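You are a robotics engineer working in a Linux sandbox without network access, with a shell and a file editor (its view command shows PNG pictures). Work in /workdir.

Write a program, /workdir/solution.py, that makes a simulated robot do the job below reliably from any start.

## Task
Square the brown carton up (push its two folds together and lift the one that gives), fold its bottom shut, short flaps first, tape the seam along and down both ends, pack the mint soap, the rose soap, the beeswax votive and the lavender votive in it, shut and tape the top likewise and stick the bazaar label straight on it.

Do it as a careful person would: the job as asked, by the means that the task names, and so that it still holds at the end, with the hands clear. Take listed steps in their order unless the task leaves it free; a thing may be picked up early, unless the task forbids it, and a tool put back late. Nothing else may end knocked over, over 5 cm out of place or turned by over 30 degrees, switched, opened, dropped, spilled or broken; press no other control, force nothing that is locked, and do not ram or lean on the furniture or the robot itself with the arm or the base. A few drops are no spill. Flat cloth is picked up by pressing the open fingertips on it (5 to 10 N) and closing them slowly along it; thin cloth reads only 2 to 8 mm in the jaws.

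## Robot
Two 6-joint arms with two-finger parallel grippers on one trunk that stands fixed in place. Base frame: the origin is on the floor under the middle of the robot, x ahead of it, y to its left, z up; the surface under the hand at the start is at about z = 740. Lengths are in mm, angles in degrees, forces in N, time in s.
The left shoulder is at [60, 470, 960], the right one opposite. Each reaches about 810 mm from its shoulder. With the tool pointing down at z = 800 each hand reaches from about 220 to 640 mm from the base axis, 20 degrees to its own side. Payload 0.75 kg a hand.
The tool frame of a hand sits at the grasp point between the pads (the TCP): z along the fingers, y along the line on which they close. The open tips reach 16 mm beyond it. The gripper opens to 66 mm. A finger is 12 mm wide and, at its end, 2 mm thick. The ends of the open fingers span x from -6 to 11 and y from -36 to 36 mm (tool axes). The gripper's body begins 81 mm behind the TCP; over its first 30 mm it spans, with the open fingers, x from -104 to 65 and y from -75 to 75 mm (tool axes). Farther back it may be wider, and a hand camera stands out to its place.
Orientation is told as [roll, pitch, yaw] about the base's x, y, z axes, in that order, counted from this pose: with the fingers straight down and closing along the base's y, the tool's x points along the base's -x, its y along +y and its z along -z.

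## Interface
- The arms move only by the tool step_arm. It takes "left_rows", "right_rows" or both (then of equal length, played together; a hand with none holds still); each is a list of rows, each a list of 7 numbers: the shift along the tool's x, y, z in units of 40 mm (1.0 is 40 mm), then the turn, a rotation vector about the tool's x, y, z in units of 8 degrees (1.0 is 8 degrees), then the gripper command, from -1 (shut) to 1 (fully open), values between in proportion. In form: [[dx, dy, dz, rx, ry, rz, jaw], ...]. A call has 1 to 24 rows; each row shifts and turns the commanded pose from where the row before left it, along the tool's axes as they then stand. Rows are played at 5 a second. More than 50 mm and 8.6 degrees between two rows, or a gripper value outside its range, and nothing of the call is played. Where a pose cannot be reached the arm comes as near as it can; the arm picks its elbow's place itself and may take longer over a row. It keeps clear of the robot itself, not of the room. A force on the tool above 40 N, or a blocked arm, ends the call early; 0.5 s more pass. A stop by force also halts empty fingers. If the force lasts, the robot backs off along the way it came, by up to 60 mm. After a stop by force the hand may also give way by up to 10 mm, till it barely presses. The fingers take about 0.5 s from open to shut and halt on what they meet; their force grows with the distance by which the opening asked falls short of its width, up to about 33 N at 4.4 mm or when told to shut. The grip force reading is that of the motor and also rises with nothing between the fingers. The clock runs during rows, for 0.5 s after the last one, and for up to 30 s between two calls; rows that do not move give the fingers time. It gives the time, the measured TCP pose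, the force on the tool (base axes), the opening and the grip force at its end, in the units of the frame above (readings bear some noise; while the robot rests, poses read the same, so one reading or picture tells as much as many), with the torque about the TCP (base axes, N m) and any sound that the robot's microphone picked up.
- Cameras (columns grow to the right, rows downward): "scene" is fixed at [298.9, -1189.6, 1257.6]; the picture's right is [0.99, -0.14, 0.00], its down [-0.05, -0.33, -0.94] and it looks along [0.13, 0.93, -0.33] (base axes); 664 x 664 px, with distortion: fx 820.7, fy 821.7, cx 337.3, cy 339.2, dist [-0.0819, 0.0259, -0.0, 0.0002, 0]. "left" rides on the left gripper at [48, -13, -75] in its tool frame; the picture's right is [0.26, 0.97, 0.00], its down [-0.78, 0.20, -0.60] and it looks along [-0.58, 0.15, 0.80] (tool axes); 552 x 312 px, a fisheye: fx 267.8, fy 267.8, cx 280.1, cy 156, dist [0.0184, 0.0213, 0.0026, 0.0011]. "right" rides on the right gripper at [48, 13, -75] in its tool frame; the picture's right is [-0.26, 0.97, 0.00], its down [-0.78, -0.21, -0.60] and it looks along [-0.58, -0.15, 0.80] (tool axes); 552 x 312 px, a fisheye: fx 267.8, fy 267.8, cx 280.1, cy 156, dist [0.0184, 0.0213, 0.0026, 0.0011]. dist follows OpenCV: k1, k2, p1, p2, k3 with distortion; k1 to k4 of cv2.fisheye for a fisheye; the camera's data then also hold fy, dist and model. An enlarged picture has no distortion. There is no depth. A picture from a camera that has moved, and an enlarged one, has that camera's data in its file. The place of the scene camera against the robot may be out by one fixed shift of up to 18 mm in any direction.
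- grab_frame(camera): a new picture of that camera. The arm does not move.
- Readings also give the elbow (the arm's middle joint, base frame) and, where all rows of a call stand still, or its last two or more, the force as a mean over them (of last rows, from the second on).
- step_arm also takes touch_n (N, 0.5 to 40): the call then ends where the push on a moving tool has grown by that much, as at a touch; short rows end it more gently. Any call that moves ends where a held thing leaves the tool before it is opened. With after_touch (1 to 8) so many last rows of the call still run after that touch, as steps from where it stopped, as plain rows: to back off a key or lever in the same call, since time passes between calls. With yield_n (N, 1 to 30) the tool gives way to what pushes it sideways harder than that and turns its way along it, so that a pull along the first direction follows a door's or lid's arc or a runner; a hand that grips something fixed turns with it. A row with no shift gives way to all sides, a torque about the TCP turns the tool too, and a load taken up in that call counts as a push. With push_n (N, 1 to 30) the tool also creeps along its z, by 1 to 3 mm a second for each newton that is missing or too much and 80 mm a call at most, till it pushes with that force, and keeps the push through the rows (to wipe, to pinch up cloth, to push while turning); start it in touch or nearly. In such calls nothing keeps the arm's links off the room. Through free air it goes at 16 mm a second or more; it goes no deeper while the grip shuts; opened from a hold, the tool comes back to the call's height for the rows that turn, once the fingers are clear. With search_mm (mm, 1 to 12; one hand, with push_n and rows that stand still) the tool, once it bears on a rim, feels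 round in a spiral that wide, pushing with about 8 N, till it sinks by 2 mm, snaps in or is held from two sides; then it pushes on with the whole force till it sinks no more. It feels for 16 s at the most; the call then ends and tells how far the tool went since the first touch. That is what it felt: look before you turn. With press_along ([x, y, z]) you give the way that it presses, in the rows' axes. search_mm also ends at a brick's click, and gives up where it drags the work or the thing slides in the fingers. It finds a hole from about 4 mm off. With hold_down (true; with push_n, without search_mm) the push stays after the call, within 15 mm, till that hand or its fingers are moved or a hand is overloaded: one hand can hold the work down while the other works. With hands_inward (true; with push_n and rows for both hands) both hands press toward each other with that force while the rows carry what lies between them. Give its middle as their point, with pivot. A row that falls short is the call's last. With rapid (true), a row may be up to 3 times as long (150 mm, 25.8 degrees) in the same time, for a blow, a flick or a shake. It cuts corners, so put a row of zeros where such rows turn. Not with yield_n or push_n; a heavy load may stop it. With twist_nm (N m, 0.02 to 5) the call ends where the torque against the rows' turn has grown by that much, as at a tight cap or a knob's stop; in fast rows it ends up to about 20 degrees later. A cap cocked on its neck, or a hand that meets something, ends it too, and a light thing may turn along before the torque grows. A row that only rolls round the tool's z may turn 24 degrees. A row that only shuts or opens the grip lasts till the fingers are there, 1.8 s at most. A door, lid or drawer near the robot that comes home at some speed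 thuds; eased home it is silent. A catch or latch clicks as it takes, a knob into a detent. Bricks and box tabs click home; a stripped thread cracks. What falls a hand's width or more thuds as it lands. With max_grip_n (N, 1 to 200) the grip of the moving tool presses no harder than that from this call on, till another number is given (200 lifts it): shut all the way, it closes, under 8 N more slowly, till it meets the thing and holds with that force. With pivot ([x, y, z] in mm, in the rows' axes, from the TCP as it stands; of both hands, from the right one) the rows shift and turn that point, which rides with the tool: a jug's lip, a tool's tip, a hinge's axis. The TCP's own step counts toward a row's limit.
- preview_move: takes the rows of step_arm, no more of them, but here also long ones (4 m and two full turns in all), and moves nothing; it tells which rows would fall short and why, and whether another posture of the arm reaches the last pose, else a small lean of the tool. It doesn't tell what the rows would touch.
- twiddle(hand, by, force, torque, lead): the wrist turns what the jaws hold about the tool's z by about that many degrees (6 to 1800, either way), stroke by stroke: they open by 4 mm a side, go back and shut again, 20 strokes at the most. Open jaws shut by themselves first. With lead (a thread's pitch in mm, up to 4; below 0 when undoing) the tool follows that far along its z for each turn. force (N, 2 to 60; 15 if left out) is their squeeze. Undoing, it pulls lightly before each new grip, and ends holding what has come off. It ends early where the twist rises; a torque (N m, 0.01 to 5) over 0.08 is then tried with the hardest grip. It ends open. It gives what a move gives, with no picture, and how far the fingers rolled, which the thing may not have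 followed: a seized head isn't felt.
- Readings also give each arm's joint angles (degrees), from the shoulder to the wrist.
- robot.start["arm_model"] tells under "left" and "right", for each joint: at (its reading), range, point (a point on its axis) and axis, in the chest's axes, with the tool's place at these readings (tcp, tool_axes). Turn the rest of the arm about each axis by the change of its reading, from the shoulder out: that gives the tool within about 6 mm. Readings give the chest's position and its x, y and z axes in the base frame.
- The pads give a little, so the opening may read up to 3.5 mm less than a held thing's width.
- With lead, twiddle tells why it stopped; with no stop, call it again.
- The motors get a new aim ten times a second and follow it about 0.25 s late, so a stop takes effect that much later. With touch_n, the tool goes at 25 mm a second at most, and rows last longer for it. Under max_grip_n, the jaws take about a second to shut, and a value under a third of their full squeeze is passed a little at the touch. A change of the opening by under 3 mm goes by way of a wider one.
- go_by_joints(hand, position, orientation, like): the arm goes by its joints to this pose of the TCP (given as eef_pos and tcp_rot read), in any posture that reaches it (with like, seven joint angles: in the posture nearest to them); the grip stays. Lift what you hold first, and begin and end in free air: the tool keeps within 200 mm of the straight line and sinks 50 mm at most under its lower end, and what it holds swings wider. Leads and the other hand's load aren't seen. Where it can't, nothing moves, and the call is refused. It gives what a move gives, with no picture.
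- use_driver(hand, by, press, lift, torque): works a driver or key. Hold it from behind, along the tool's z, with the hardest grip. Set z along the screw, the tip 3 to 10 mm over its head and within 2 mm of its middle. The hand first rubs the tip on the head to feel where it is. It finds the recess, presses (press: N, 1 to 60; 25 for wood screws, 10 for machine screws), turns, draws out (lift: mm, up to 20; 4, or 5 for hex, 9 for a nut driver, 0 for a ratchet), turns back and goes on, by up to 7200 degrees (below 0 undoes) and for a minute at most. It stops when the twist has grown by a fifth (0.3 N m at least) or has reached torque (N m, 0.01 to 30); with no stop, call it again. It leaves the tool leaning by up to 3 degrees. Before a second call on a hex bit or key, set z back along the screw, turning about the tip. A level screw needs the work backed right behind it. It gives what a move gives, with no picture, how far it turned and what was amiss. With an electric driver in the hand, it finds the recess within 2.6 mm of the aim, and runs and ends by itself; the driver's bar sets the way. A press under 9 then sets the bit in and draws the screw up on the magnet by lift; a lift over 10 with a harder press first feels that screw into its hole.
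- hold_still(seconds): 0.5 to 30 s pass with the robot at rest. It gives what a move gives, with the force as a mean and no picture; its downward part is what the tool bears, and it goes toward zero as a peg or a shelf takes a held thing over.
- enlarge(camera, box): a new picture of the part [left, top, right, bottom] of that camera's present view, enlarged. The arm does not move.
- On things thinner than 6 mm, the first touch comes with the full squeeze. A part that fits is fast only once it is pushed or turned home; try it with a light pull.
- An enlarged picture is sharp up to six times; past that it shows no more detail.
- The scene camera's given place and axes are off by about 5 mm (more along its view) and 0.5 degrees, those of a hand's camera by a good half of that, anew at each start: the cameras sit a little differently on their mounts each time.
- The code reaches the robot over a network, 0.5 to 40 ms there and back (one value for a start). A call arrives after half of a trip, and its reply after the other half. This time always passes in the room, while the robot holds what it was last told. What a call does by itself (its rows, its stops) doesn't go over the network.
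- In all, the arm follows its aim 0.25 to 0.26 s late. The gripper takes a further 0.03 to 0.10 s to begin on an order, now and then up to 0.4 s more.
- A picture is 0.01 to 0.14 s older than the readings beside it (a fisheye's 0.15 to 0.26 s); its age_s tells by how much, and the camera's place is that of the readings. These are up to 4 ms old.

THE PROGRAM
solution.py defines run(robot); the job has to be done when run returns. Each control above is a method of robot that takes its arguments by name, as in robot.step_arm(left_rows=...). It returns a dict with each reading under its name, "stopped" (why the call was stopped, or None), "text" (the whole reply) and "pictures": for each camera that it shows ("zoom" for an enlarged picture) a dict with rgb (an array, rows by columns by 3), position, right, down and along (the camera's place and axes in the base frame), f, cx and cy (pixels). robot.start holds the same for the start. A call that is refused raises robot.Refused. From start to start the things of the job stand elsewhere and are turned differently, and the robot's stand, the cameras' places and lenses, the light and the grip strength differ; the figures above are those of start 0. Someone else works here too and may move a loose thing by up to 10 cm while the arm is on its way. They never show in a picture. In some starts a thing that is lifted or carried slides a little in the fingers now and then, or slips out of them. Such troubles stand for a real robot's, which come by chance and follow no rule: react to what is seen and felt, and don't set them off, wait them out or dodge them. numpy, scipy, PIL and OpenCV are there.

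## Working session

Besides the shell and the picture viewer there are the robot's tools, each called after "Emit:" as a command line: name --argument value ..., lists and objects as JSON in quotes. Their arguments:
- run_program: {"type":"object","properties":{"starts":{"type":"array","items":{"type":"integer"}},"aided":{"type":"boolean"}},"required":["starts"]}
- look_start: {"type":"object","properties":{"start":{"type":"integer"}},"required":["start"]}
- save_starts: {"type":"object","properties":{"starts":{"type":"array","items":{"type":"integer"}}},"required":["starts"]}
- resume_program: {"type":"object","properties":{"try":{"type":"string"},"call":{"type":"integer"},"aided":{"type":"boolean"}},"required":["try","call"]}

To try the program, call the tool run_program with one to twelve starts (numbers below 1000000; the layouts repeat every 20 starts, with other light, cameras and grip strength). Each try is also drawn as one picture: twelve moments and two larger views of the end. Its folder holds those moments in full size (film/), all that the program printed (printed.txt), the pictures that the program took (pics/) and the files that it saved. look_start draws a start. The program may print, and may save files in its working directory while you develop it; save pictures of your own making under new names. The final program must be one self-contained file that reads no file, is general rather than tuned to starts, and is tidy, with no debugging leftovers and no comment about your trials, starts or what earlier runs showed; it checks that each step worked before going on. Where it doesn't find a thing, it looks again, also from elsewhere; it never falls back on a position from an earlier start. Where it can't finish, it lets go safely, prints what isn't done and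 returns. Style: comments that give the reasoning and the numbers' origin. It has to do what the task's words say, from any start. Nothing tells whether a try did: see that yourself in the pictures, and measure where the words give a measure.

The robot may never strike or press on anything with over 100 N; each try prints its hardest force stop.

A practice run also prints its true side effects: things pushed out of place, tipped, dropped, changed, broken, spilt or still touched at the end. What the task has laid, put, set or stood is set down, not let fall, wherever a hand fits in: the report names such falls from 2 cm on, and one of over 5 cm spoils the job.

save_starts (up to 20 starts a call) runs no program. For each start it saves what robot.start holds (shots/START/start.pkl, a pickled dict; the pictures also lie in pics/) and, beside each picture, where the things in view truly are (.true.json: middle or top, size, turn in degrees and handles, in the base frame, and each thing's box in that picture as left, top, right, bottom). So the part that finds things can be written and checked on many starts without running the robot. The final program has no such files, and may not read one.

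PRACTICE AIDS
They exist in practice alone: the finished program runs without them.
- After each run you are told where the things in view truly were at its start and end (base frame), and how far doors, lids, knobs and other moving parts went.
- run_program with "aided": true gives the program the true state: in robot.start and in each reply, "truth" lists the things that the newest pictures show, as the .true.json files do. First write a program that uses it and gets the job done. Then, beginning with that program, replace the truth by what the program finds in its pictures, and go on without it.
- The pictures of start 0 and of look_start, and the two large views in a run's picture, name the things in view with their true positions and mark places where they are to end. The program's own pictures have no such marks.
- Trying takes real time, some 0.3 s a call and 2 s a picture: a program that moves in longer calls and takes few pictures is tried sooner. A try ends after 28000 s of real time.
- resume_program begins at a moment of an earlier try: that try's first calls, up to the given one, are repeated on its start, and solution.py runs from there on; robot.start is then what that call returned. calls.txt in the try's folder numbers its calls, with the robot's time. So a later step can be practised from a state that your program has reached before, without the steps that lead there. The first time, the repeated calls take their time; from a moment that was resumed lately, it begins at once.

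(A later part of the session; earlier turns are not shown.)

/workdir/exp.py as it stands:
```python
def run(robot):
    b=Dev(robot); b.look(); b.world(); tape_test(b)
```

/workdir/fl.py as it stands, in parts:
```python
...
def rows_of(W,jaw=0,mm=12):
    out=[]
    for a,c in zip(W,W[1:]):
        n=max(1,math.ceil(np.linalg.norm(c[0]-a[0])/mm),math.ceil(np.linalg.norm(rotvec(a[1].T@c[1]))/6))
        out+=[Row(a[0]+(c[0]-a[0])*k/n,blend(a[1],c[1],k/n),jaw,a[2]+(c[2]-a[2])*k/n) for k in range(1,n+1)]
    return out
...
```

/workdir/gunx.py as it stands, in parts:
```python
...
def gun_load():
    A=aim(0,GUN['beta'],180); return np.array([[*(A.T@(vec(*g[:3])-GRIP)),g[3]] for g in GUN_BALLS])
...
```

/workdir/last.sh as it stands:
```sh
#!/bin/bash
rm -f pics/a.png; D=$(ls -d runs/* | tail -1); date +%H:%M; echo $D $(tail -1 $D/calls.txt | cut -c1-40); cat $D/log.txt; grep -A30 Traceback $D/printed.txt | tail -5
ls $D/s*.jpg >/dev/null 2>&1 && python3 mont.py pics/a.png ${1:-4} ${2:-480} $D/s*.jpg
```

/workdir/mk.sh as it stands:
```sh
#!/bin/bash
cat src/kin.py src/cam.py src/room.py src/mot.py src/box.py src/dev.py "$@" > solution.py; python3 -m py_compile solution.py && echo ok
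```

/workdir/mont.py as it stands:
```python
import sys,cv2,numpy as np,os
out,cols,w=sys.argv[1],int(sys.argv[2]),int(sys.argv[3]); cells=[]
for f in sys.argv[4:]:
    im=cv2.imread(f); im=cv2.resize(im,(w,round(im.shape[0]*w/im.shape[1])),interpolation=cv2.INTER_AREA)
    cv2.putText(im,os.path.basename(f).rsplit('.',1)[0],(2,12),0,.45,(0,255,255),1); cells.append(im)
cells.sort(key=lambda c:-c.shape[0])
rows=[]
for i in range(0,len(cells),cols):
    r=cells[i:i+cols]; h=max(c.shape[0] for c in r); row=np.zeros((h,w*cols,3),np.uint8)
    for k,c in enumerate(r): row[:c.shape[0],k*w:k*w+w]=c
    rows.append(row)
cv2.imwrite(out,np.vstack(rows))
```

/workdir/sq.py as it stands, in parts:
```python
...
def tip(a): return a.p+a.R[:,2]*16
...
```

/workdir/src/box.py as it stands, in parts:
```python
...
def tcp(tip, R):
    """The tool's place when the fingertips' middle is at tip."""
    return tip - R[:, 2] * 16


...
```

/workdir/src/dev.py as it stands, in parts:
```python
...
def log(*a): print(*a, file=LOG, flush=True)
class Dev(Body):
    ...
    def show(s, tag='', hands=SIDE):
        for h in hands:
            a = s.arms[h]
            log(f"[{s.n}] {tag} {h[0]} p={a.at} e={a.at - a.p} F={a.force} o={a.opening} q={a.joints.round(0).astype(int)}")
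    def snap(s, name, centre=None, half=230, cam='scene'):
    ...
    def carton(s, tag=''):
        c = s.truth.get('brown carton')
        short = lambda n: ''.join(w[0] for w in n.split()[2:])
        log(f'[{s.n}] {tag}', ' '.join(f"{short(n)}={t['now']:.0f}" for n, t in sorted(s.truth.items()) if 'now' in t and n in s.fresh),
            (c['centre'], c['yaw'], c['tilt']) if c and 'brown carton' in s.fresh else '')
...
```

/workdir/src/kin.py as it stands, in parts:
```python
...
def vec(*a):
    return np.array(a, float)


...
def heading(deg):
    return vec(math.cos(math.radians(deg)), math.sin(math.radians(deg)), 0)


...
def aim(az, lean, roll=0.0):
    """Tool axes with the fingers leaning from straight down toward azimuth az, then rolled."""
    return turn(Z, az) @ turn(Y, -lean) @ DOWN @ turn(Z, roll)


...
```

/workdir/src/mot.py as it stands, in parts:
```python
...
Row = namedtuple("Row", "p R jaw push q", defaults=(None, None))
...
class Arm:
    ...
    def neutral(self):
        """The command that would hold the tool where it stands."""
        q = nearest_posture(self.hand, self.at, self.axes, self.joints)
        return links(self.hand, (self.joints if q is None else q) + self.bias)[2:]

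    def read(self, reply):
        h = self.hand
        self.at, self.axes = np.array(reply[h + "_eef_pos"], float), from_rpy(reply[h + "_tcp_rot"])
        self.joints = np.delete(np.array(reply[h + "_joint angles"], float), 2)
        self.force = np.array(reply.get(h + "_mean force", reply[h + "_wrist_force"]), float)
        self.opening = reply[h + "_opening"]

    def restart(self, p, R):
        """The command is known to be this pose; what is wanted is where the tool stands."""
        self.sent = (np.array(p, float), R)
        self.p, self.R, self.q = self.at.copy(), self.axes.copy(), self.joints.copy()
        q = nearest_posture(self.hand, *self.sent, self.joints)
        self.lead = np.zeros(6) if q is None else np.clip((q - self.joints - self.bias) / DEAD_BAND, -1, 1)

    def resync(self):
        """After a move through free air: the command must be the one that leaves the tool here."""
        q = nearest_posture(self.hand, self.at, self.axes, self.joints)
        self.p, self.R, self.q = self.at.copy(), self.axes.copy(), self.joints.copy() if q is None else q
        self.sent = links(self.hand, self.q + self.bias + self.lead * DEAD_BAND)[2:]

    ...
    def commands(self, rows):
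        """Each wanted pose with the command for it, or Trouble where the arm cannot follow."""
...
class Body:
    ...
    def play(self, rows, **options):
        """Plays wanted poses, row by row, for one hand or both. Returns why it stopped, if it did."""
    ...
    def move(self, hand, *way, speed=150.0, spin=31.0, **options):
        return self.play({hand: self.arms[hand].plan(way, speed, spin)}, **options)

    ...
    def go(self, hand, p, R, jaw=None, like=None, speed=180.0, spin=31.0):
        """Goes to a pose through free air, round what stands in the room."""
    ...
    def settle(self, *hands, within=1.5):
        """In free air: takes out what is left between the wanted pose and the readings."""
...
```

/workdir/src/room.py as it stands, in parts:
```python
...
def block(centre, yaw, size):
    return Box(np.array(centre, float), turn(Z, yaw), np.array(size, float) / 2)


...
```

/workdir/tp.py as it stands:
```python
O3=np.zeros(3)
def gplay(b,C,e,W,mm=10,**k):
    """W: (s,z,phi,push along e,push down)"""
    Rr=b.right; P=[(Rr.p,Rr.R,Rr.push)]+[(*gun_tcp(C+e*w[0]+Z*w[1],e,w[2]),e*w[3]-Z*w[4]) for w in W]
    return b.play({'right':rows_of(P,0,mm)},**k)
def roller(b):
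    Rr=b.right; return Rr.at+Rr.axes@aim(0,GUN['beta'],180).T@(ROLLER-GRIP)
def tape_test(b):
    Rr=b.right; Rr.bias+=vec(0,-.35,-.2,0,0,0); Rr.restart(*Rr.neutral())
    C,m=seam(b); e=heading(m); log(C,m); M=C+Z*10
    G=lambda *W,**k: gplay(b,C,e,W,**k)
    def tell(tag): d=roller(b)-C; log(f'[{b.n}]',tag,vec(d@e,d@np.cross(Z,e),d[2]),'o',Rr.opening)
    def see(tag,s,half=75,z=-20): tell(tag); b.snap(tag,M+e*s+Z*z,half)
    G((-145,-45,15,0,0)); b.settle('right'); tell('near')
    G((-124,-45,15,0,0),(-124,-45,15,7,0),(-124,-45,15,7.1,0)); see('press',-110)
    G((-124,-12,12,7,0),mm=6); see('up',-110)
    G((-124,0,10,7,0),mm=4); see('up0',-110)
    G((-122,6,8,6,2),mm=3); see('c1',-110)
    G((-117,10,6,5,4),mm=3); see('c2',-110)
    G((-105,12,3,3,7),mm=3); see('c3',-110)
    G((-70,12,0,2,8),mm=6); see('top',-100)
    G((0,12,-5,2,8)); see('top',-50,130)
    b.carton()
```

View /workdir/pics/a.png

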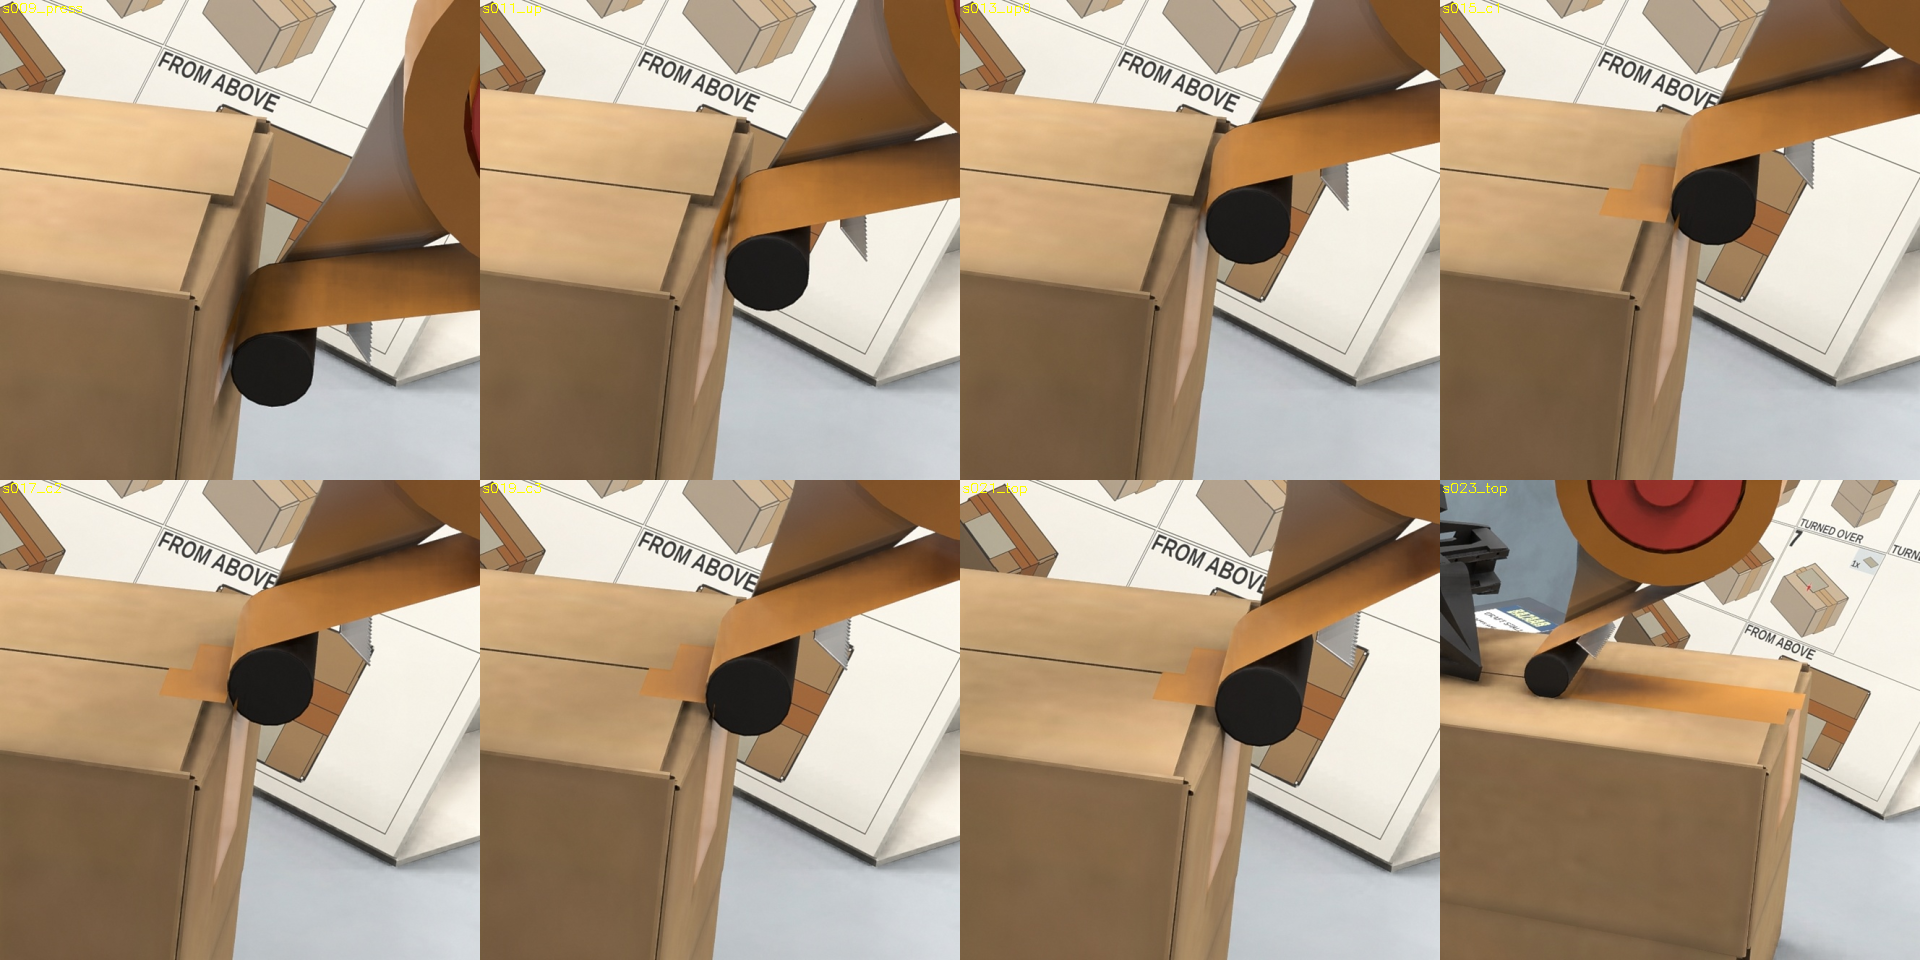

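```bash
cd /workdir && python3 - <<'E'
s=open('tp.py').read()
i=s.index("    G((-145,-45")
s=s[:i]+'''    G((-145,-45,15,0,0)); b.settle('right'); tell('near')
    G((-124,-45,15,0,0),(-124,-45,15,7,0),(-124,-45,15,7.1,0)); tell('press')
    G((-124,-12,12,7,0),(-124,2,10,7,0),mm=6); tell('up')
    G((-122,8,8,6,0),(-117,13,6,5,0),mm=3); tell('c1')
    G((-105,14,3,3,0),(-90,12,2,2,5),mm=4); tell('c3')
    G((-70,12,0,2,7),(0,12,-5,2,7)); see('top',-50,130)
    L=b.left; L.restart(*L.neutral()); b.move('left',(L.p+Z*50,),(L.p+Z*60+Y*100,))
    G((50,12,-20,2,6),(95,12,-48,2,3)); see('end',110)
    for w in [(110,12,-48,2,3),(120,10,-48,2,2),(128,5,-48,2,1),(131,-3,-48,1,0)]: G(w,mm=4); tell(w)
    see('corner',110)
    G((125,-10,-48,-5,0),mm=3); see('back',110)
    G((125,-45,-48,-6,0),mm=6); see('down',110,90,-40)
    for s in (140,160,190): G((s,-45,-48,0,0),mm=6); see('away',130,100,-40); b.carton()
'''
open('tp.py','w').write(s)
E
./mk.sh gunx.py sq.py fl.py tp.py exp.py
```

```text
ok
```

Emit:
resume_program --try "050_start13" --call 164 --aided true

```text
start 13: the program ran to its end; ended at 237 s after 32 calls; force stops 0; side effects: bazaar gun is still touched; picture: runs/053_start13/film.png
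truly, at the start (base frame, mm): brown carton middle [460.0, -50.0, 742.0], turned -90.0 degrees; mint soap middle [413.0, 246.0, 753.0], turned -174.0 degrees; brown carton inside top [415.0, -50.0, 818.0], turned -90.0 degrees; rose soap middle [516.0, 263.0, 753.0], turned -86.0 degrees; beeswax votive middle [401.0, 97.0, 758.0], turned 82.0 degrees; lavender votive middle [643.0, 102.0, 758.0], turned 173.0 degrees; bazaar label middle [625.0, 220.0, 815.0], turned -90.0 degrees; brown carton front bottom flap middle [371.0, -50.0, 742.0], turned to 0.0 degrees (shut 90.0, open 0.0); brown carton left bottom flap middle [375.0, -15.0, 748.0], turned to 0.0 degrees (shut 90.0, open 0.0); brown carton back bottom flap middle [371.0, -200.0, 751.0], turned to 0.0 degrees (shut 90.0, open 0.0); brown carton left wall middle [460.0, -15.0, 748.0], turned to 2.0 degrees (shut 90.0, open 0.0); brown carton back wall middle [460.0, -200.0, 751.0], turned to 178.0 degrees (shut 90.0, open 0.0); brown carton right bottom flap middle [375.0, -235.0, 744.0], turned to -0.0 degrees (shut 90.0, open 0.0); label feeder middle [651.0, 220.0, 777.0], turned -90.0 degrees; brown carton right wall middle [460.0, -235.0, 744.0], turned to 2.0 degrees (shut 90.0, open 0.0); brown carton left top flap middle [545.0, -15.0, 748.0], turned to 0.0 degrees (shut 90.0, open 0.0)
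truly, at the end (base frame, mm): brown carton middle [532.0, -139.0, 866.0], turned 131.0 degrees; mint soap middle [413.0, 246.0, 753.0], turned -174.0 degrees; brown carton inside top [474.0, -190.0, 911.0], turned 131.0 degrees; rose soap middle [516.0, 263.0, 753.0], turned -86.0 degrees; beeswax votive middle [402.0, 118.0, 758.0], turned 81.0 degrees; lavender votive middle [643.0, 102.0, 758.0], turned 173.0 degrees; bazaar label middle [625.0, 220.0, 815.0], turned -90.0 degrees; red tape gun middle [292.0, 24.0, 999.0], turned -50.0 degrees; brown carton right wall middle [399.0, -103.0, 866.0], turned to 87.5 degrees (shut 90.0, open 0.0); brown carton right bottom flap middle [423.0, -133.0, 912.0], turned to 91.9 degrees (shut 90.0, open 0.0); brown carton front bottom flap middle [503.0, -164.0, 917.0], turned to 90.3 degrees (shut 90.0, open 0.0); brown carton right top flap middle [399.0, -103.0, 782.0], turned to -0.0 degrees (shut 90.0, open 0.0); brown carton back bottom flap middle [441.0, -210.0, 917.0], turned to 90.3 degrees (shut 90.0, open 0.0); brown carton back wall middle [412.0, -236.0, 866.0], turned to 92.5 degrees (shut 90.0, open 0.0); brown carton left bottom flap middle [522.0, -242.0, 913.0], turned to 90.1 degrees (shut 90.0, open 0.0); brown carton back top flap middle [413.0, -235.0, 778.0], turned to 1.4 degrees (shut 90.0, open 0.0)
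truly, parts that move: brown carton front bottom flap turns from 90 (shut) to 0 (open) degrees: 0 at the start, 0 to 90.3 on the way, 90.3 at the end; brown carton left bottom flap turns from 90 (shut) to 0 (open) degrees: 0 at the start, 0 to 90.5 on the way, 90.1 at the end; brown carton back bottom flap turns from 90 (shut) to 0 (open) degrees: 0 at the start, 0 to 90.4 on the way, 90.3 at the end; brown carton left wall turns from 90 (shut) to 0 (open) degrees: 2 at the start, 2 to 2 on the way, 2 at the end; brown carton back wall turns from 90 (shut) to 0 (open) degrees: 178 at the start, 92.5 to 178 on the way, 92.5 at the end; brown carton right bottom flap turns from 90 (shut) to 0 (open) degrees: -0 at the start, -0 to 92 on the way, 91.9 at the end; brown carton right wall turns from 90 (shut) to 0 (open) degrees: 2 at the start, 2 to 87.5 on the way, 87.5 at the end; brown carton left top flap turns from 90 (shut) to 0 (open) degrees: 0 at the start, 0 to 0 on the way, 0 at the end
```

```bash
cd /workdir && ./last.sh 4 400
```

```text
20:40
runs/053_start13 196 236.8 s enlarge
[ 457.  -163.   918.5] 131.34777721969368
[6] near [-143.3    2.3  -46.2] o 21.7
  [7] heard: rip
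[7] press [-118.2    2.2  -46.3] o 22.3
  [8] heard: rip, rip
[8] up [-108.6   -0.3    8. ] o 22.3
[9] c1 [-89.6  -3.1  15. ] o 21.8
[10] c3 [-78.2   4.1  11.8] o 21.8
  [11] heard: rip, rip
[11] top [11.2  7.1 12.8] o 21.8
  [15] heard: rip, rip, rip
[16] end [99.6  5.9 12.5] o 21.9
  [18] heard: rip
[18] (110, 12, -48, 2, 3) [113.    5.2  12.6] o 21.9
[19] (120, 10, -48, 2, 2) [131.4   7.    5.8] o 21.4
[20] (128, 5, -48, 2, 1) [138.1   7.1  -0.8] o 21.5
[21] (131, -3, -48, 1, 0) [138.    4.8  -7.3] o 21.5
[21] corner [138.    4.8  -7.3] o 21.5
[23] back [106.5   3.  -15.6] o 21.5
[25] down [104.2   3.2 -44.6] o 21.5
[27] away [143.5   5.4 -47.4] o 21.5
[28]  bbf=90 btf=1 bw=92 fbf=90 lbf=90 rbf=92 rtf=-0 rw=88 ([532.0, -139.0, 866.0], 131.0, 90)
[29] away [161.4   4.4 -47.1] o 21.5
[30]  bbf=90 btf=1 bw=92 fbf=90 lbf=90 rbf=92 rtf=-0 rw=88 ([532.0, -139.0, 866.0], 131.0, 90)
  [31] heard: snap
[31] away [191.4   4.8 -47.7] o 21.5
[32]  bbf=90 btf=1 bw=92 fbf=90 lbf=90 rbf=92 rtf=-0 rw=88 ([532.0, -139.0, 866.0], 131.0, 90)
```

View /workdir/pics/a.png

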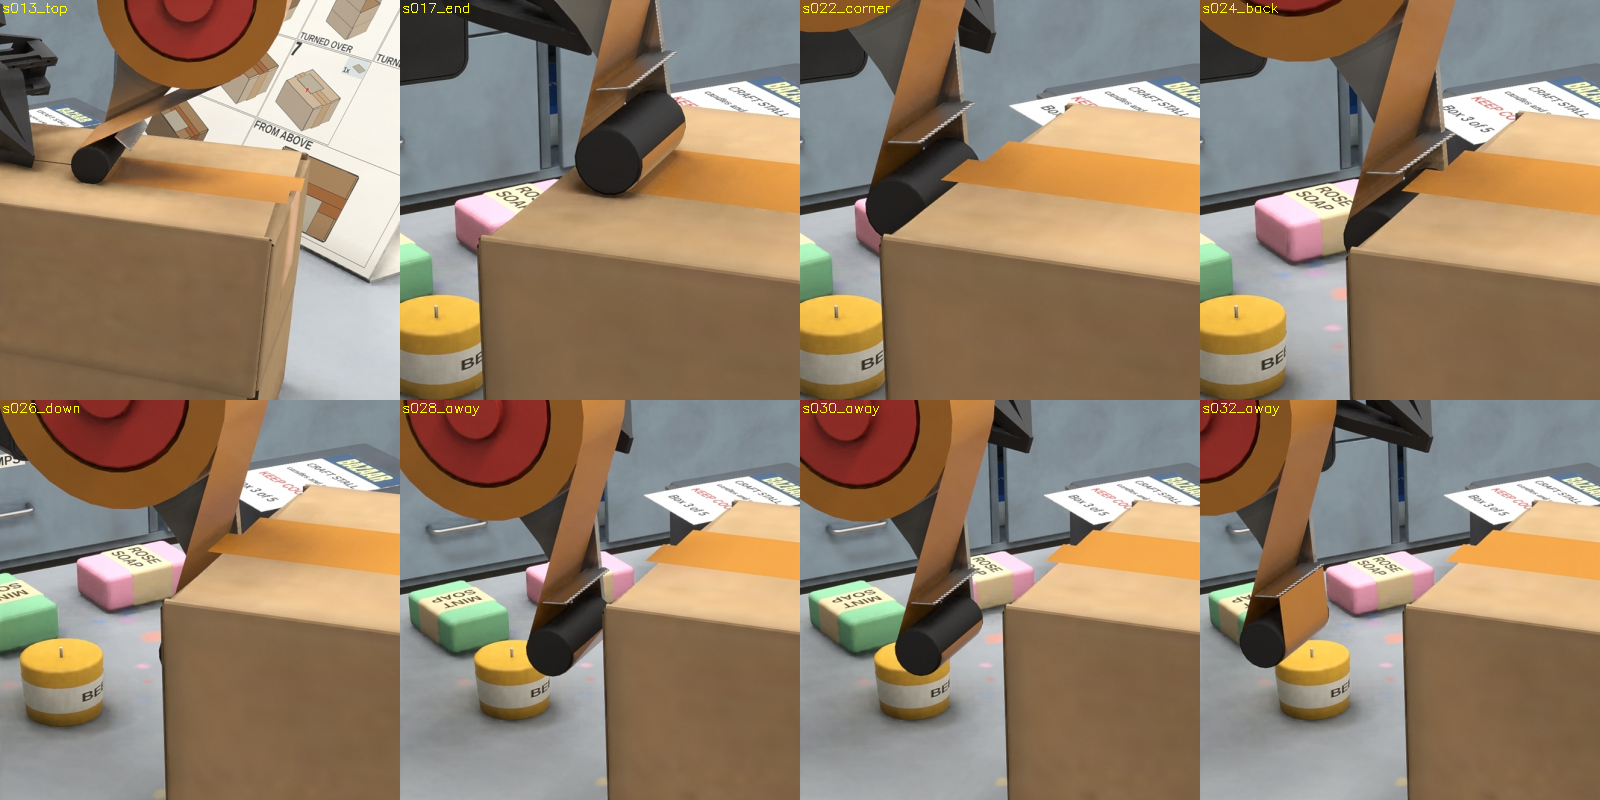

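```bash
cd /workdir && python3 - <<'E'
s=open('tp.py').read()
i=s.index("    L=b.left; L.restart")
s=s[:i]+'''    L=b.left; L.restart(*L.neutral()); o=heading(m-90); T=C+o*58+e*40; p=tcp(T,L.R); p[2]=L.p[2]
    b.play({'left':rows_of([(L.p,L.R,O3),(L.p+Z*18,L.R,O3),(p+Z*18,L.R,O3),(p,L.R,-Z*5),(p,L.R,-Z*14),(p,L.R,-Z*14)])}); b.show('side',['left'])
    G((50,12,-20,2,6),(95,12,-48,2,3)); see('end',110,160); b.carton()
    G((110,12,-48,2,3),(118,10,-48,1,2),(124,4,-48,0,1),mm=4); tell('c')
    G((124,-3,-48,-3,0),mm=3); see('corner',110)
    G((124,-10,-48,-6,0),mm=3); see('back',110)
    G((124,-48,-48,-6,0),mm=6); see('down',110,90,-40); b.carton()
    for s in (150,175,200): G((s,-48,-48,0,0),mm=6); see('away',130,100,-40); b.carton()
    G((200,80,-30,0,0)); b.move('left',(L.p+Z*60,)); b.snap('l',cam='left'); b.snap('r',cam='right')
    L.push=O3; R=aim(m+180,75,180); b.go('right',vec(300,-330,1100),Rr.R); b.go('left',C+e*200-Z*60,R,jaw=66); b.snap('l',cam='left')
'''
open('tp.py','w').write(s)
E
./mk.sh gunx.py sq.py fl.py tp.py exp.py
```

```text
ok
```

Emit:
resume_program --try "050_start13" --call 164 --aided true

```text
start 13: the program crashed; ended at 238 s after 30 calls; force stops 0; side effects: bazaar carton back bottom is still touched; bazaar carton front bottom is still touched; bazaar gun is still touched; picture: runs/054_start13/film.png
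truly, at the start (base frame, mm): brown carton middle [460.0, -50.0, 742.0], turned -90.0 degrees; mint soap middle [413.0, 246.0, 753.0], turned -174.0 degrees; brown carton inside top [415.0, -50.0, 818.0], turned -90.0 degrees; rose soap middle [516.0, 263.0, 753.0], turned -86.0 degrees; beeswax votive middle [401.0, 97.0, 758.0], turned 82.0 degrees; lavender votive middle [643.0, 102.0, 758.0], turned 173.0 degrees; bazaar label middle [625.0, 220.0, 815.0], turned -90.0 degrees; brown carton front bottom flap middle [371.0, -50.0, 742.0], turned to 0.0 degrees (shut 90.0, open 0.0); brown carton left bottom flap middle [375.0, -15.0, 748.0], turned to 0.0 degrees (shut 90.0, open 0.0); brown carton back bottom flap middle [371.0, -200.0, 751.0], turned to 0.0 degrees (shut 90.0, open 0.0); brown carton left wall middle [460.0, -15.0, 748.0], turned to 2.0 degrees (shut 90.0, open 0.0); brown carton back wall middle [460.0, -200.0, 751.0], turned to 178.0 degrees (shut 90.0, open 0.0); brown carton right bottom flap middle [375.0, -235.0, 744.0], turned to -0.0 degrees (shut 90.0, open 0.0); label feeder middle [651.0, 220.0, 777.0], turned -90.0 degrees; brown carton right wall middle [460.0, -235.0, 744.0], turned to 2.0 degrees (shut 90.0, open 0.0); brown carton left top flap middle [545.0, -15.0, 748.0], turned to 0.0 degrees (shut 90.0, open 0.0)
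truly, at the end (base frame, mm): brown carton middle [551.0, -101.0, 862.0], turned 126.0 degrees; mint soap middle [413.0, 246.0, 753.0], turned -174.0 degrees; brown carton inside top [491.0, -146.0, 909.0], turned 126.0 degrees; rose soap middle [516.0, 263.0, 753.0], turned -86.0 degrees; beeswax votive middle [402.0, 118.0, 758.0], turned 81.0 degrees; bazaar label middle [625.0, 220.0, 815.0], turned -90.0 degrees; brown carton right bottom flap middle [444.0, -85.0, 909.0], turned to 93.2 degrees (shut 90.0, open 0.0); brown carton front bottom flap middle [522.0, -123.0, 913.0], turned to 90.7 degrees (shut 90.0, open 0.0); brown carton back bottom flap middle [456.0, -164.0, 916.0], turned to 90.4 degrees (shut 90.0, open 0.0); red tape gun middle [282.0, 35.0, 1000.0], turned -51.0 degrees; brown carton right wall middle [421.0, -54.0, 864.0], turned to 87.5 degrees (shut 90.0, open 0.0); brown carton back wall middle [424.0, -187.0, 866.0], turned to 92.5 degrees (shut 90.0, open 0.0); brown carton left bottom flap middle [534.0, -202.0, 903.0], turned to 101.5 degrees (shut 90.0, open 0.0); brown carton right top flap middle [419.0, -55.0, 779.0], turned to -0.6 degrees (shut 90.0, open 0.0); brown carton back top flap middle [421.0, -189.0, 778.0], turned to -2.0 degrees (shut 90.0, open 0.0); brown carton left wall middle [554.0, -234.0, 864.0], turned to 87.5 degrees (shut 90.0, open 0.0)
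truly, parts that move: brown carton front bottom flap turns from 90 (shut) to 0 (open) degrees: 0 at the start, 0 to 90.7 on the way, 90.7 at the end; brown carton left bottom flap turns from 90 (shut) to 0 (open) degrees: 0 at the start, 0 to 101.5 on the way, 101.5 at the end; brown carton back bottom flap turns from 90 (shut) to 0 (open) degrees: 0 at the start, 0 to 90.4 on the way, 90.4 at the end; brown carton left wall turns from 90 (shut) to 0 (open) degrees: 2 at the start, 2 to 87.5 on the way, 87.5 at the end; brown carton back wall turns from 90 (shut) to 0 (open) degrees: 178 at the start, 92.5 to 178 on the way, 92.5 at the end; brown carton right bottom flap turns from 90 (shut) to 0 (open) degrees: -0 at the start, -0 to 93.2 on the way, 93.2 at the end; brown carton right wall turns from 90 (shut) to 0 (open) degrees: 2 at the start, 2 to 87.5 on the way, 87.5 at the end; brown carton left top flap turns from 90 (shut) to 0 (open) degrees: 0 at the start, 0 to 0 on the way, 0 at the end
Traceback (most recent call last):
  File "solution.py", line 954, in run
    b=Dev(robot); b.look(); b.world(); tape_test(b)
                                       ~~~~~~~~~^^^
  File "solution.py", line 951, in tape_test
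    G((200,80,-30,0,0)); b.move('left',(L.p+Z*60,)); b.snap('l',cam='left'); b.snap('r',cam='right')
    ~^^^^^^^^^^^^^^^^^^
  File "solution.py", line 934, in <lambda>
    G=lambda *W,**k: gplay(b,C,e,W,**k)
                     ~~~~~^^^^^^^^^^^^^
  File "solution.py", line 928, in gplay
    return b.play({'right':rows_of(P,0,mm)},**k)
           ~~~~~~^^^^^^^^^^^^^^^^^^^^^^^^^^^^^^^
  File "solution.py", line 624, in play
    r = super().play(rows, **k)
  File "solution.py", line 426, in play
    steps = {h: self.arms[h].commands(r + r[-1:] * (n - len(r))) for h, r in rows.items()}
                ~~~~~~~~~~~~~~~~~~~~~^^^^^^^^^^^^^^^^^^^^^^^^^^^
  File "solution.py", line 370, in commands
    raise Trouble(f"the {self.hand} arm cannot reach {np.round(p)} that way")
<run_path>.Trouble: the right arm cannot reach [ 281.   45. 1161.] that way
```

```bash
cd /workdir && ./last.sh 4 400
```

```text
20:43
runs/054_start13 194 238.2 s enlarge
[ 457.  -163.   918.5] 131.34777721969368
[6] near [-143.1   -0.7  -43.7] o 21.7
  [7] heard: rip
[7] press [-119.2   -0.5  -44.6] o 21.8
  [8] heard: rip, rip
[8] up [-106.    -3.9   11.3] o 22.2
[9] c1 [-89.1  -5.   17.6] o 22.0
[10] c3 [-78.    2.2  12. ] o 22.0
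  [11] heard: snap, rip
[11] top [14.1  5.2 13.3] o 22.0
[14] side l p=[447.4 -94.8 917.6] e=[-26.8 -15.1  -3.7] F=[ 0.5 -7.1 33. ] o=0.0 q=[44 51 61 80 46 79]
[16] end [101.6   4.   14.1] o 21.8
[17]  bbf=90 btf=-2 bw=92 fbf=91 lbf=98 rbf=92 rtf=-1 rw=88 ([551.0, -101.0, 862.0], 126.0, 88)
  [18] heard: snap
[18] c [132.4   2.7   3.7] o 21.8
[19] corner [130.    2.2  -5.3] o 21.8
[21] back [124.9   0.7 -12.2] o 22.5
[23] down [129.7  -7.  -24.9] o 21.5
[24]  bbf=90 btf=-2 bw=92 fbf=91 lbf=100 rbf=93 rtf=-1 rw=88 ([551.0, -101.0, 862.0], 126.0, 89)
[25] away [155.    2.9 -47.8] o 22.0
[26]  bbf=90 btf=-2 bw=92 fbf=91 lbf=101 rbf=93 rtf=-1 rw=88 ([551.0, -101.0, 862.0], 126.0, 88)
[27] away [179.8   2.8 -47.4] o 22.0
[28]  bbf=90 btf=-2 bw=92 fbf=91 lbf=101 rbf=93 rtf=-1 rw=88 ([551.0, -101.0, 862.0], 126.0, 88)
[29] away [205.    2.7 -47.9] o 22.0
[30]  bbf=90 btf=-2 bw=92 fbf=91 lbf=102 rbf=93 rtf=-1 rw=88 ([551.0, -101.0, 862.0], 126.0, 88)
    steps = {h: self.arms[h].commands(r + r[-1:] * (n - len(r))) for h, r in rows.items()}
                ~~~~~~~~~~~~~~~~~~~~~^^^^^^^^^^^^^^^^^^^^^^^^^^^
  File "solution.py", line 370, in commands
    raise Trouble(f"the {self.hand} arm cannot reach {np.round(p)} that way")
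<run_path>.Trouble: the right arm cannot reach [ 281.   45. 1161.] that way
```

View /workdir/pics/a.png

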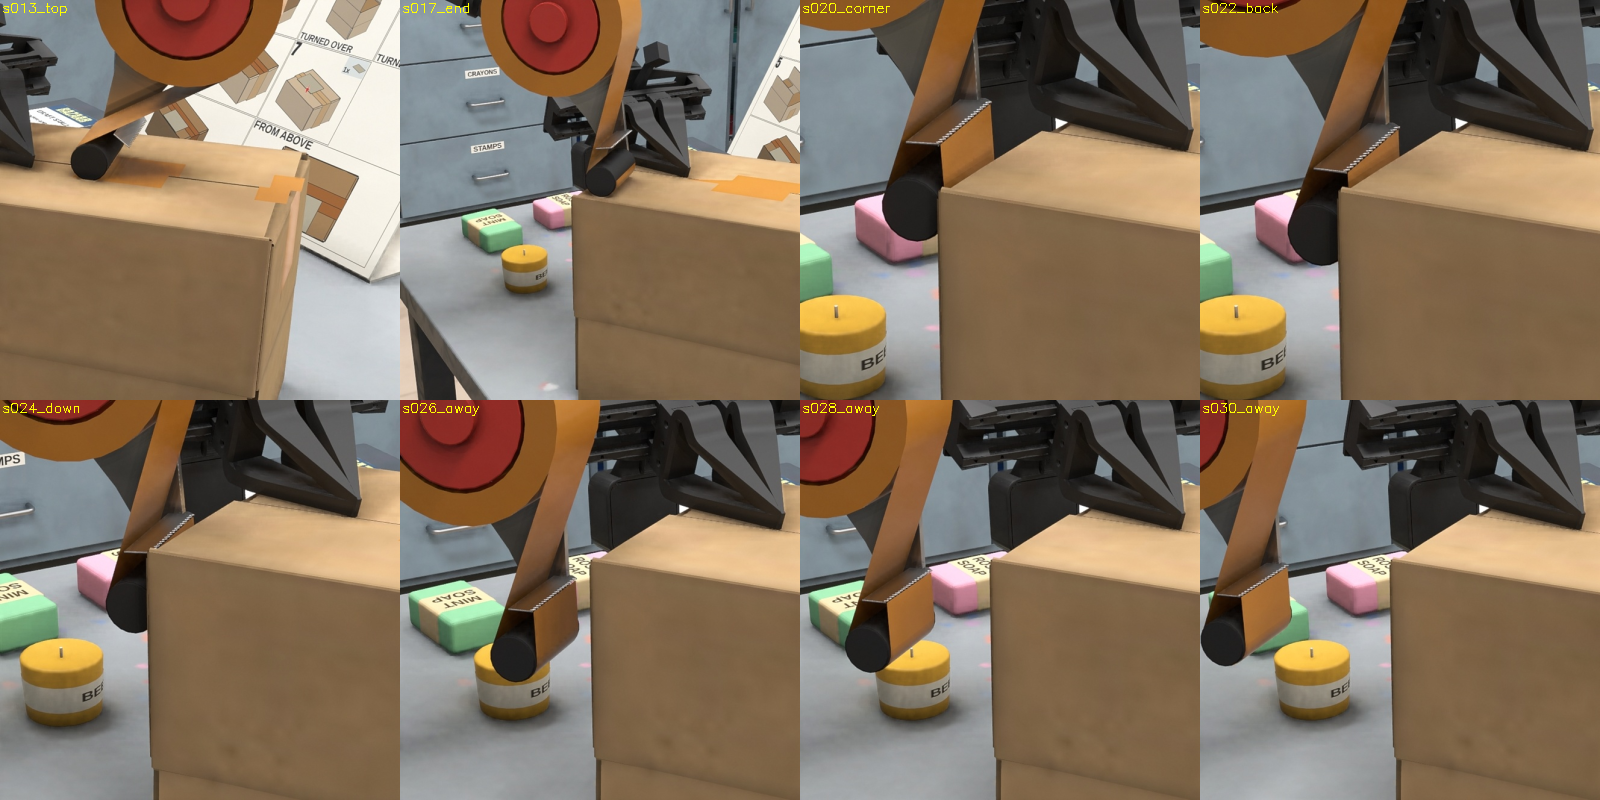

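```bash
cd /workdir && python3 - <<'E'
s=open('tp.py').read()
i=s.index("    G((-145,-45")
s=s[:i]+'''    L=b.left; L.restart(*L.neutral()); L.lead[:]=0; L.push=-Z*18; L.sent=L.commands([Row(L.p,L.R,0)])[0]['sent']
    G((-145,-45,15,0,0)); b.settle('right'); tell('near')
    G((-124,-45,15,0,0),(-124,-45,15,7,0),(-124,-45,15,7.1,0)); tell('press')
    G((-124,-10,12,7,0),mm=6); tell('up'); s0=(roller(b)-C)@e
    for z in range(-6,22,3):
        G((-124,z,10,7,0)); tell(z)
        if (roller(b)-C)@e>s0+15: break
    s=(roller(b)-C)@e
    G((s,z,8,1,0),(s+6,5,5,1,4),(s+8,5,5,1,4),mm=5); tell('on')
    G((-50,5,-8,1,4),(0,5,-15,1,4)); see('top',-50,130)
    o=heading(m-90); T=C+o*58+e*40; p=tcp(T,L.R); p[2]=L.p[2]; p0=L.p.copy()
    b.play({'left':rows_of([(p0,L.R,L.push),(p0,L.R,O3),(p0+Z*20,L.R,O3),(p+Z*20,L.R,O3)])}); b.show('side',['left'])
    b.play({'left':rows_of([(p+Z*20,L.R,O3),(p,L.R,O3),(p,L.R,-Z*7),(p,L.R,-Z*13),(p,L.R,-Z*13)])}); b.show('side',['left'])
    G((50,5,-35,1,3)); tell('50'); G((100,6,-60,1,2)); see('end',110,160); b.carton()
    z0=roller(b)[2]
    for s in range(104,150,4):
        G((s,6,-60,1,2)); tell(s)
    see('corner',110)
'''
open('tp.py','w').write(s)
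E
./mk.sh gunx.py sq.py fl.py tp.py exp.py
```

```text
ok
```

Emit:
resume_program --try "050_start13" --call 164 --aided true

```text
start 13: the program ran to its end; ended at 238 s after 35 calls; force stops 0; side effects: bazaar gun is still touched; picture: runs/055_start13/film.png
truly, at the start (base frame, mm): brown carton middle [460.0, -50.0, 742.0], turned -90.0 degrees; mint soap middle [413.0, 246.0, 753.0], turned -174.0 degrees; brown carton inside top [415.0, -50.0, 818.0], turned -90.0 degrees; rose soap middle [516.0, 263.0, 753.0], turned -86.0 degrees; beeswax votive middle [401.0, 97.0, 758.0], turned 82.0 degrees; lavender votive middle [643.0, 102.0, 758.0], turned 173.0 degrees; bazaar label middle [625.0, 220.0, 815.0], turned -90.0 degrees; brown carton front bottom flap middle [371.0, -50.0, 742.0], turned to 0.0 degrees (shut 90.0, open 0.0); brown carton left bottom flap middle [375.0, -15.0, 748.0], turned to 0.0 degrees (shut 90.0, open 0.0); brown carton back bottom flap middle [371.0, -200.0, 751.0], turned to 0.0 degrees (shut 90.0, open 0.0); brown carton left wall middle [460.0, -15.0, 748.0], turned to 2.0 degrees (shut 90.0, open 0.0); brown carton back wall middle [460.0, -200.0, 751.0], turned to 178.0 degrees (shut 90.0, open 0.0); brown carton right bottom flap middle [375.0, -235.0, 744.0], turned to -0.0 degrees (shut 90.0, open 0.0); label feeder middle [651.0, 220.0, 777.0], turned -90.0 degrees; brown carton right wall middle [460.0, -235.0, 744.0], turned to 2.0 degrees (shut 90.0, open 0.0); brown carton left top flap middle [545.0, -15.0, 748.0], turned to 0.0 degrees (shut 90.0, open 0.0)
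truly, at the end (base frame, mm): brown carton middle [511.0, -122.0, 866.0], turned 131.0 degrees; mint soap middle [413.0, 246.0, 753.0], turned -174.0 degrees; brown carton inside top [453.0, -172.0, 911.0], turned 131.0 degrees; rose soap middle [516.0, 263.0, 753.0], turned -86.0 degrees; beeswax votive middle [402.0, 118.0, 758.0], turned 81.0 degrees; lavender votive middle [643.0, 102.0, 758.0], turned 173.0 degrees; bazaar label middle [625.0, 220.0, 815.0], turned -90.0 degrees; red tape gun middle [298.0, 16.0, 1033.0], turned -49.0 degrees; brown carton front bottom flap middle [483.0, -147.0, 917.0], turned to 90.3 degrees (shut 90.0, open 0.0); brown carton right bottom flap middle [402.0, -115.0, 912.0], turned to 92.0 degrees (shut 90.0, open 0.0); brown carton right wall middle [378.0, -85.0, 866.0], turned to 87.5 degrees (shut 90.0, open 0.0); brown carton front top flap middle [511.0, -123.0, 778.0], turned to 1.5 degrees (shut 90.0, open 0.0); brown carton right top flap middle [378.0, -85.0, 782.0], turned to -0.0 degrees (shut 90.0, open 0.0); brown carton back bottom flap middle [420.0, -193.0, 917.0], turned to 90.3 degrees (shut 90.0, open 0.0); brown carton left bottom flap middle [501.0, -225.0, 913.0], turned to 90.0 degrees (shut 90.0, open 0.0); brown carton back wall middle [391.0, -218.0, 866.0], turned to 92.5 degrees (shut 90.0, open 0.0)
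truly, parts that move: brown carton front bottom flap turns from 90 (shut) to 0 (open) degrees: 0 at the start, 0 to 90.3 on the way, 90.3 at the end; brown carton left bottom flap turns from 90 (shut) to 0 (open) degrees: 0 at the start, 0 to 90.7 on the way, 90 at the end; brown carton back bottom flap turns from 90 (shut) to 0 (open) degrees: 0 at the start, 0 to 90.4 on the way, 90.3 at the end; brown carton left wall turns from 90 (shut) to 0 (open) degrees: 2 at the start, 2 to 87.5 on the way, 87.5 at the end; brown carton back wall turns from 90 (shut) to 0 (open) degrees: 178 at the start, 92.5 to 178 on the way, 92.5 at the end; brown carton right bottom flap turns from 90 (shut) to 0 (open) degrees: -0 at the start, -0 to 92 on the way, 92 at the end; brown carton right wall turns from 90 (shut) to 0 (open) degrees: 2 at the start, 2 to 87.5 on the way, 87.5 at the end; brown carton left top flap turns from 90 (shut) to 0 (open) degrees: 0 at the start, 0 to 0 on the way, 0 at the end
```

```bash
cd /workdir && ./last.sh 3 400
```

```text
20:45
runs/055_start13 199 237.9 s enlarge
[ 457.  -163.   918.5] 131.34777721969368
[6] near [-145.4   -0.8  -43.8] o 21.7
  [7] heard: rip
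[7] press [-118.     2.6  -46.9] o 22.3
  [8] heard: rip
[8] up [-116.4    2.3  -11.4] o 22.7
[9] -6 [-116.1    1.9   -6.1] o 22.8
[10] -3 [-115.7    1.5   -2.7] o 22.8
  [11] heard: rip
[11] 0 [-110.7   -1.5    4.8] o 22.8
[12] 3 [-109.6   -0.6    6.4] o 22.8
[13] 6 [-100.9   -2.5   12.6] o 22.0
  [14] heard: rip
[14] on [-87.    2.4  11. ] o 21.7
  [15] heard: rip, rip, rip
[15] top [ 2.4  4.9 14.8] o 21.7
[18] side l p=[485.7 -72.8 933.4] e=[11.5  6.9 -8. ] F=[-11.1   9.3   1.4] o=0.0 q=[40 51 59 80 46 83]
[19] side l p=[480.9 -66.9 883.5] e=[  6.7  12.8 -37.9] F=[ 0.8 -1.3  2.7] o=0.0 q=[40 54 61 81 45 79]
  [20] heard: rip
[20] 50 [49.1  3.1 14.8] o 21.9
  [21] heard: rip
[21] end [100.8   3.4  10.3] o 22.0
[22]  bbf=90 bw=92 fbf=90 lbf=90 lw=88 rbf=92 rtf=-0 rw=88 ([511.0, -120.0, 866.0], 131.0, 90)
  [23] heard: rip
[23] 104 [103.2   3.1  10.4] o 22.0
[24] 108 [107.3   3.4  10.3] o 22.0
[25] 112 [110.7   3.   10.4] o 22.0
[26] 116 [115.8   3.5  10.1] o 22.0
[27] 120 [121.5   3.3   9.8] o 22.0
[28] 124 [123.    3.9   9.5] o 22.0
[29] 128 [135.4   5.4   0.9] o 21.8
[30] 132 [137.7   4.8   0.2] o 21.8
[31] 136 [142.8   5.    0.5] o 21.8
[32] 140 [146.1   4.7   0.1] o 21.8
[33] 144 [150.6   5.    0.2] o 21.8
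[34] 148 [154.2   4.5   0.3] o 21.8
[34] corner [154.2   4.5   0.3] o 21.8
```

View /workdir/pics/a.png

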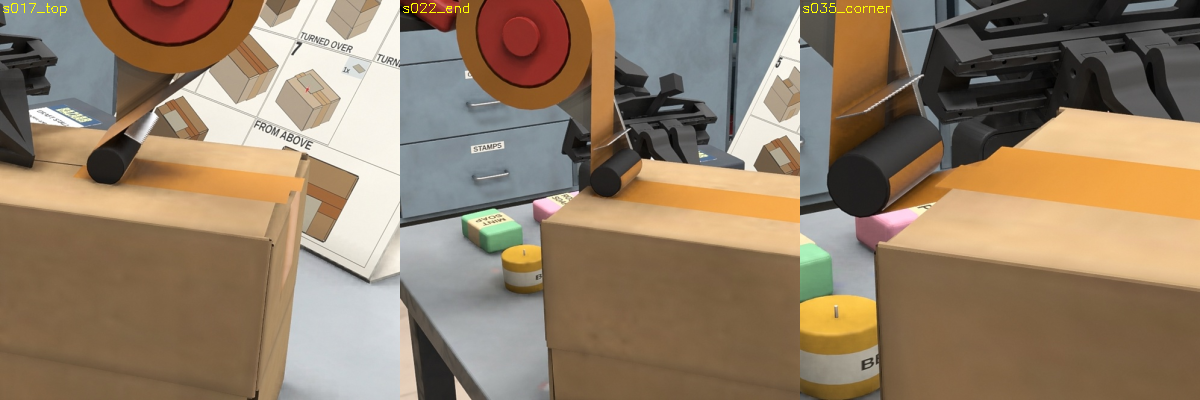

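```bash
cd /workdir && python3 - <<'E'
s=open('tp.py').read()
i=s.index("    o=heading(m-90)")
s=s[:i]+'''    o=heading(m-90); p0=L.p.copy()
    def at(oo,s): p=tcp(C+o*oo+e*s,L.R); p[2]=p0[2]; return p
    log('left tip',(tip(L)-C)@o,(tip(L)-C)@e,tip(L)[2]-C[2])
    b.play({'left':rows_of([(p0,L.R,L.push),(p0,L.R,O3),(p0+Z*25,L.R,O3),(at(65,35)+Z*25,L.R,O3)])}); L.resync()
    G((50,5,-35,1,3),(100,6,-60,1,2)); p=at(15,35)
    b.play({'left':rows_of([(L.p,L.R,O3),(p+Z*20,L.R,O3),(p,L.R,O3),(p,L.R,-Z*7),(p,L.R,-Z*13),(p,L.R,-Z*13)])}); b.show('side',['left'])
    see('end',110,160); b.carton()
    z0=roller(b)[2]
    for s in range(112,150,4):
        G((s,6,-60,1,2)); tell(s)
        if roller(b)[2]<z0-5: break
    G((s,-3,-60,-2,0),(124,-5,-60,-6,0),mm=3); see('corner',110)
    G((124,-20,-60,-6,0),mm=3); see('back',110)
    G((124,-48,-60,-6,0),mm=6); see('down',110,90,-40); b.carton()
    for s in (150,175,200): G((s,-48,-60,0,0),mm=6); tell('away')
    see('away',130,100,-40); b.carton()
    L.push=O3; b.move('left',(None,),(L.p+Z*60,)); b.snap('r',cam='right')
    b.room['carton']=block(C*vec(1,1,0)+Z*830,m,(230,160,180)); Rr.load=gun_load()
    R=aim(-40,60,180); b.go('right',vec(250,-380,1130),Rr.R); b.go('left',C+e*200-Z*40,R,jaw=66); b.snap('l',cam='left')
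'''
open('tp.py','w').write(s)
E
./mk.sh gunx.py sq.py fl.py tp.py exp.py
```

```text
ok
```

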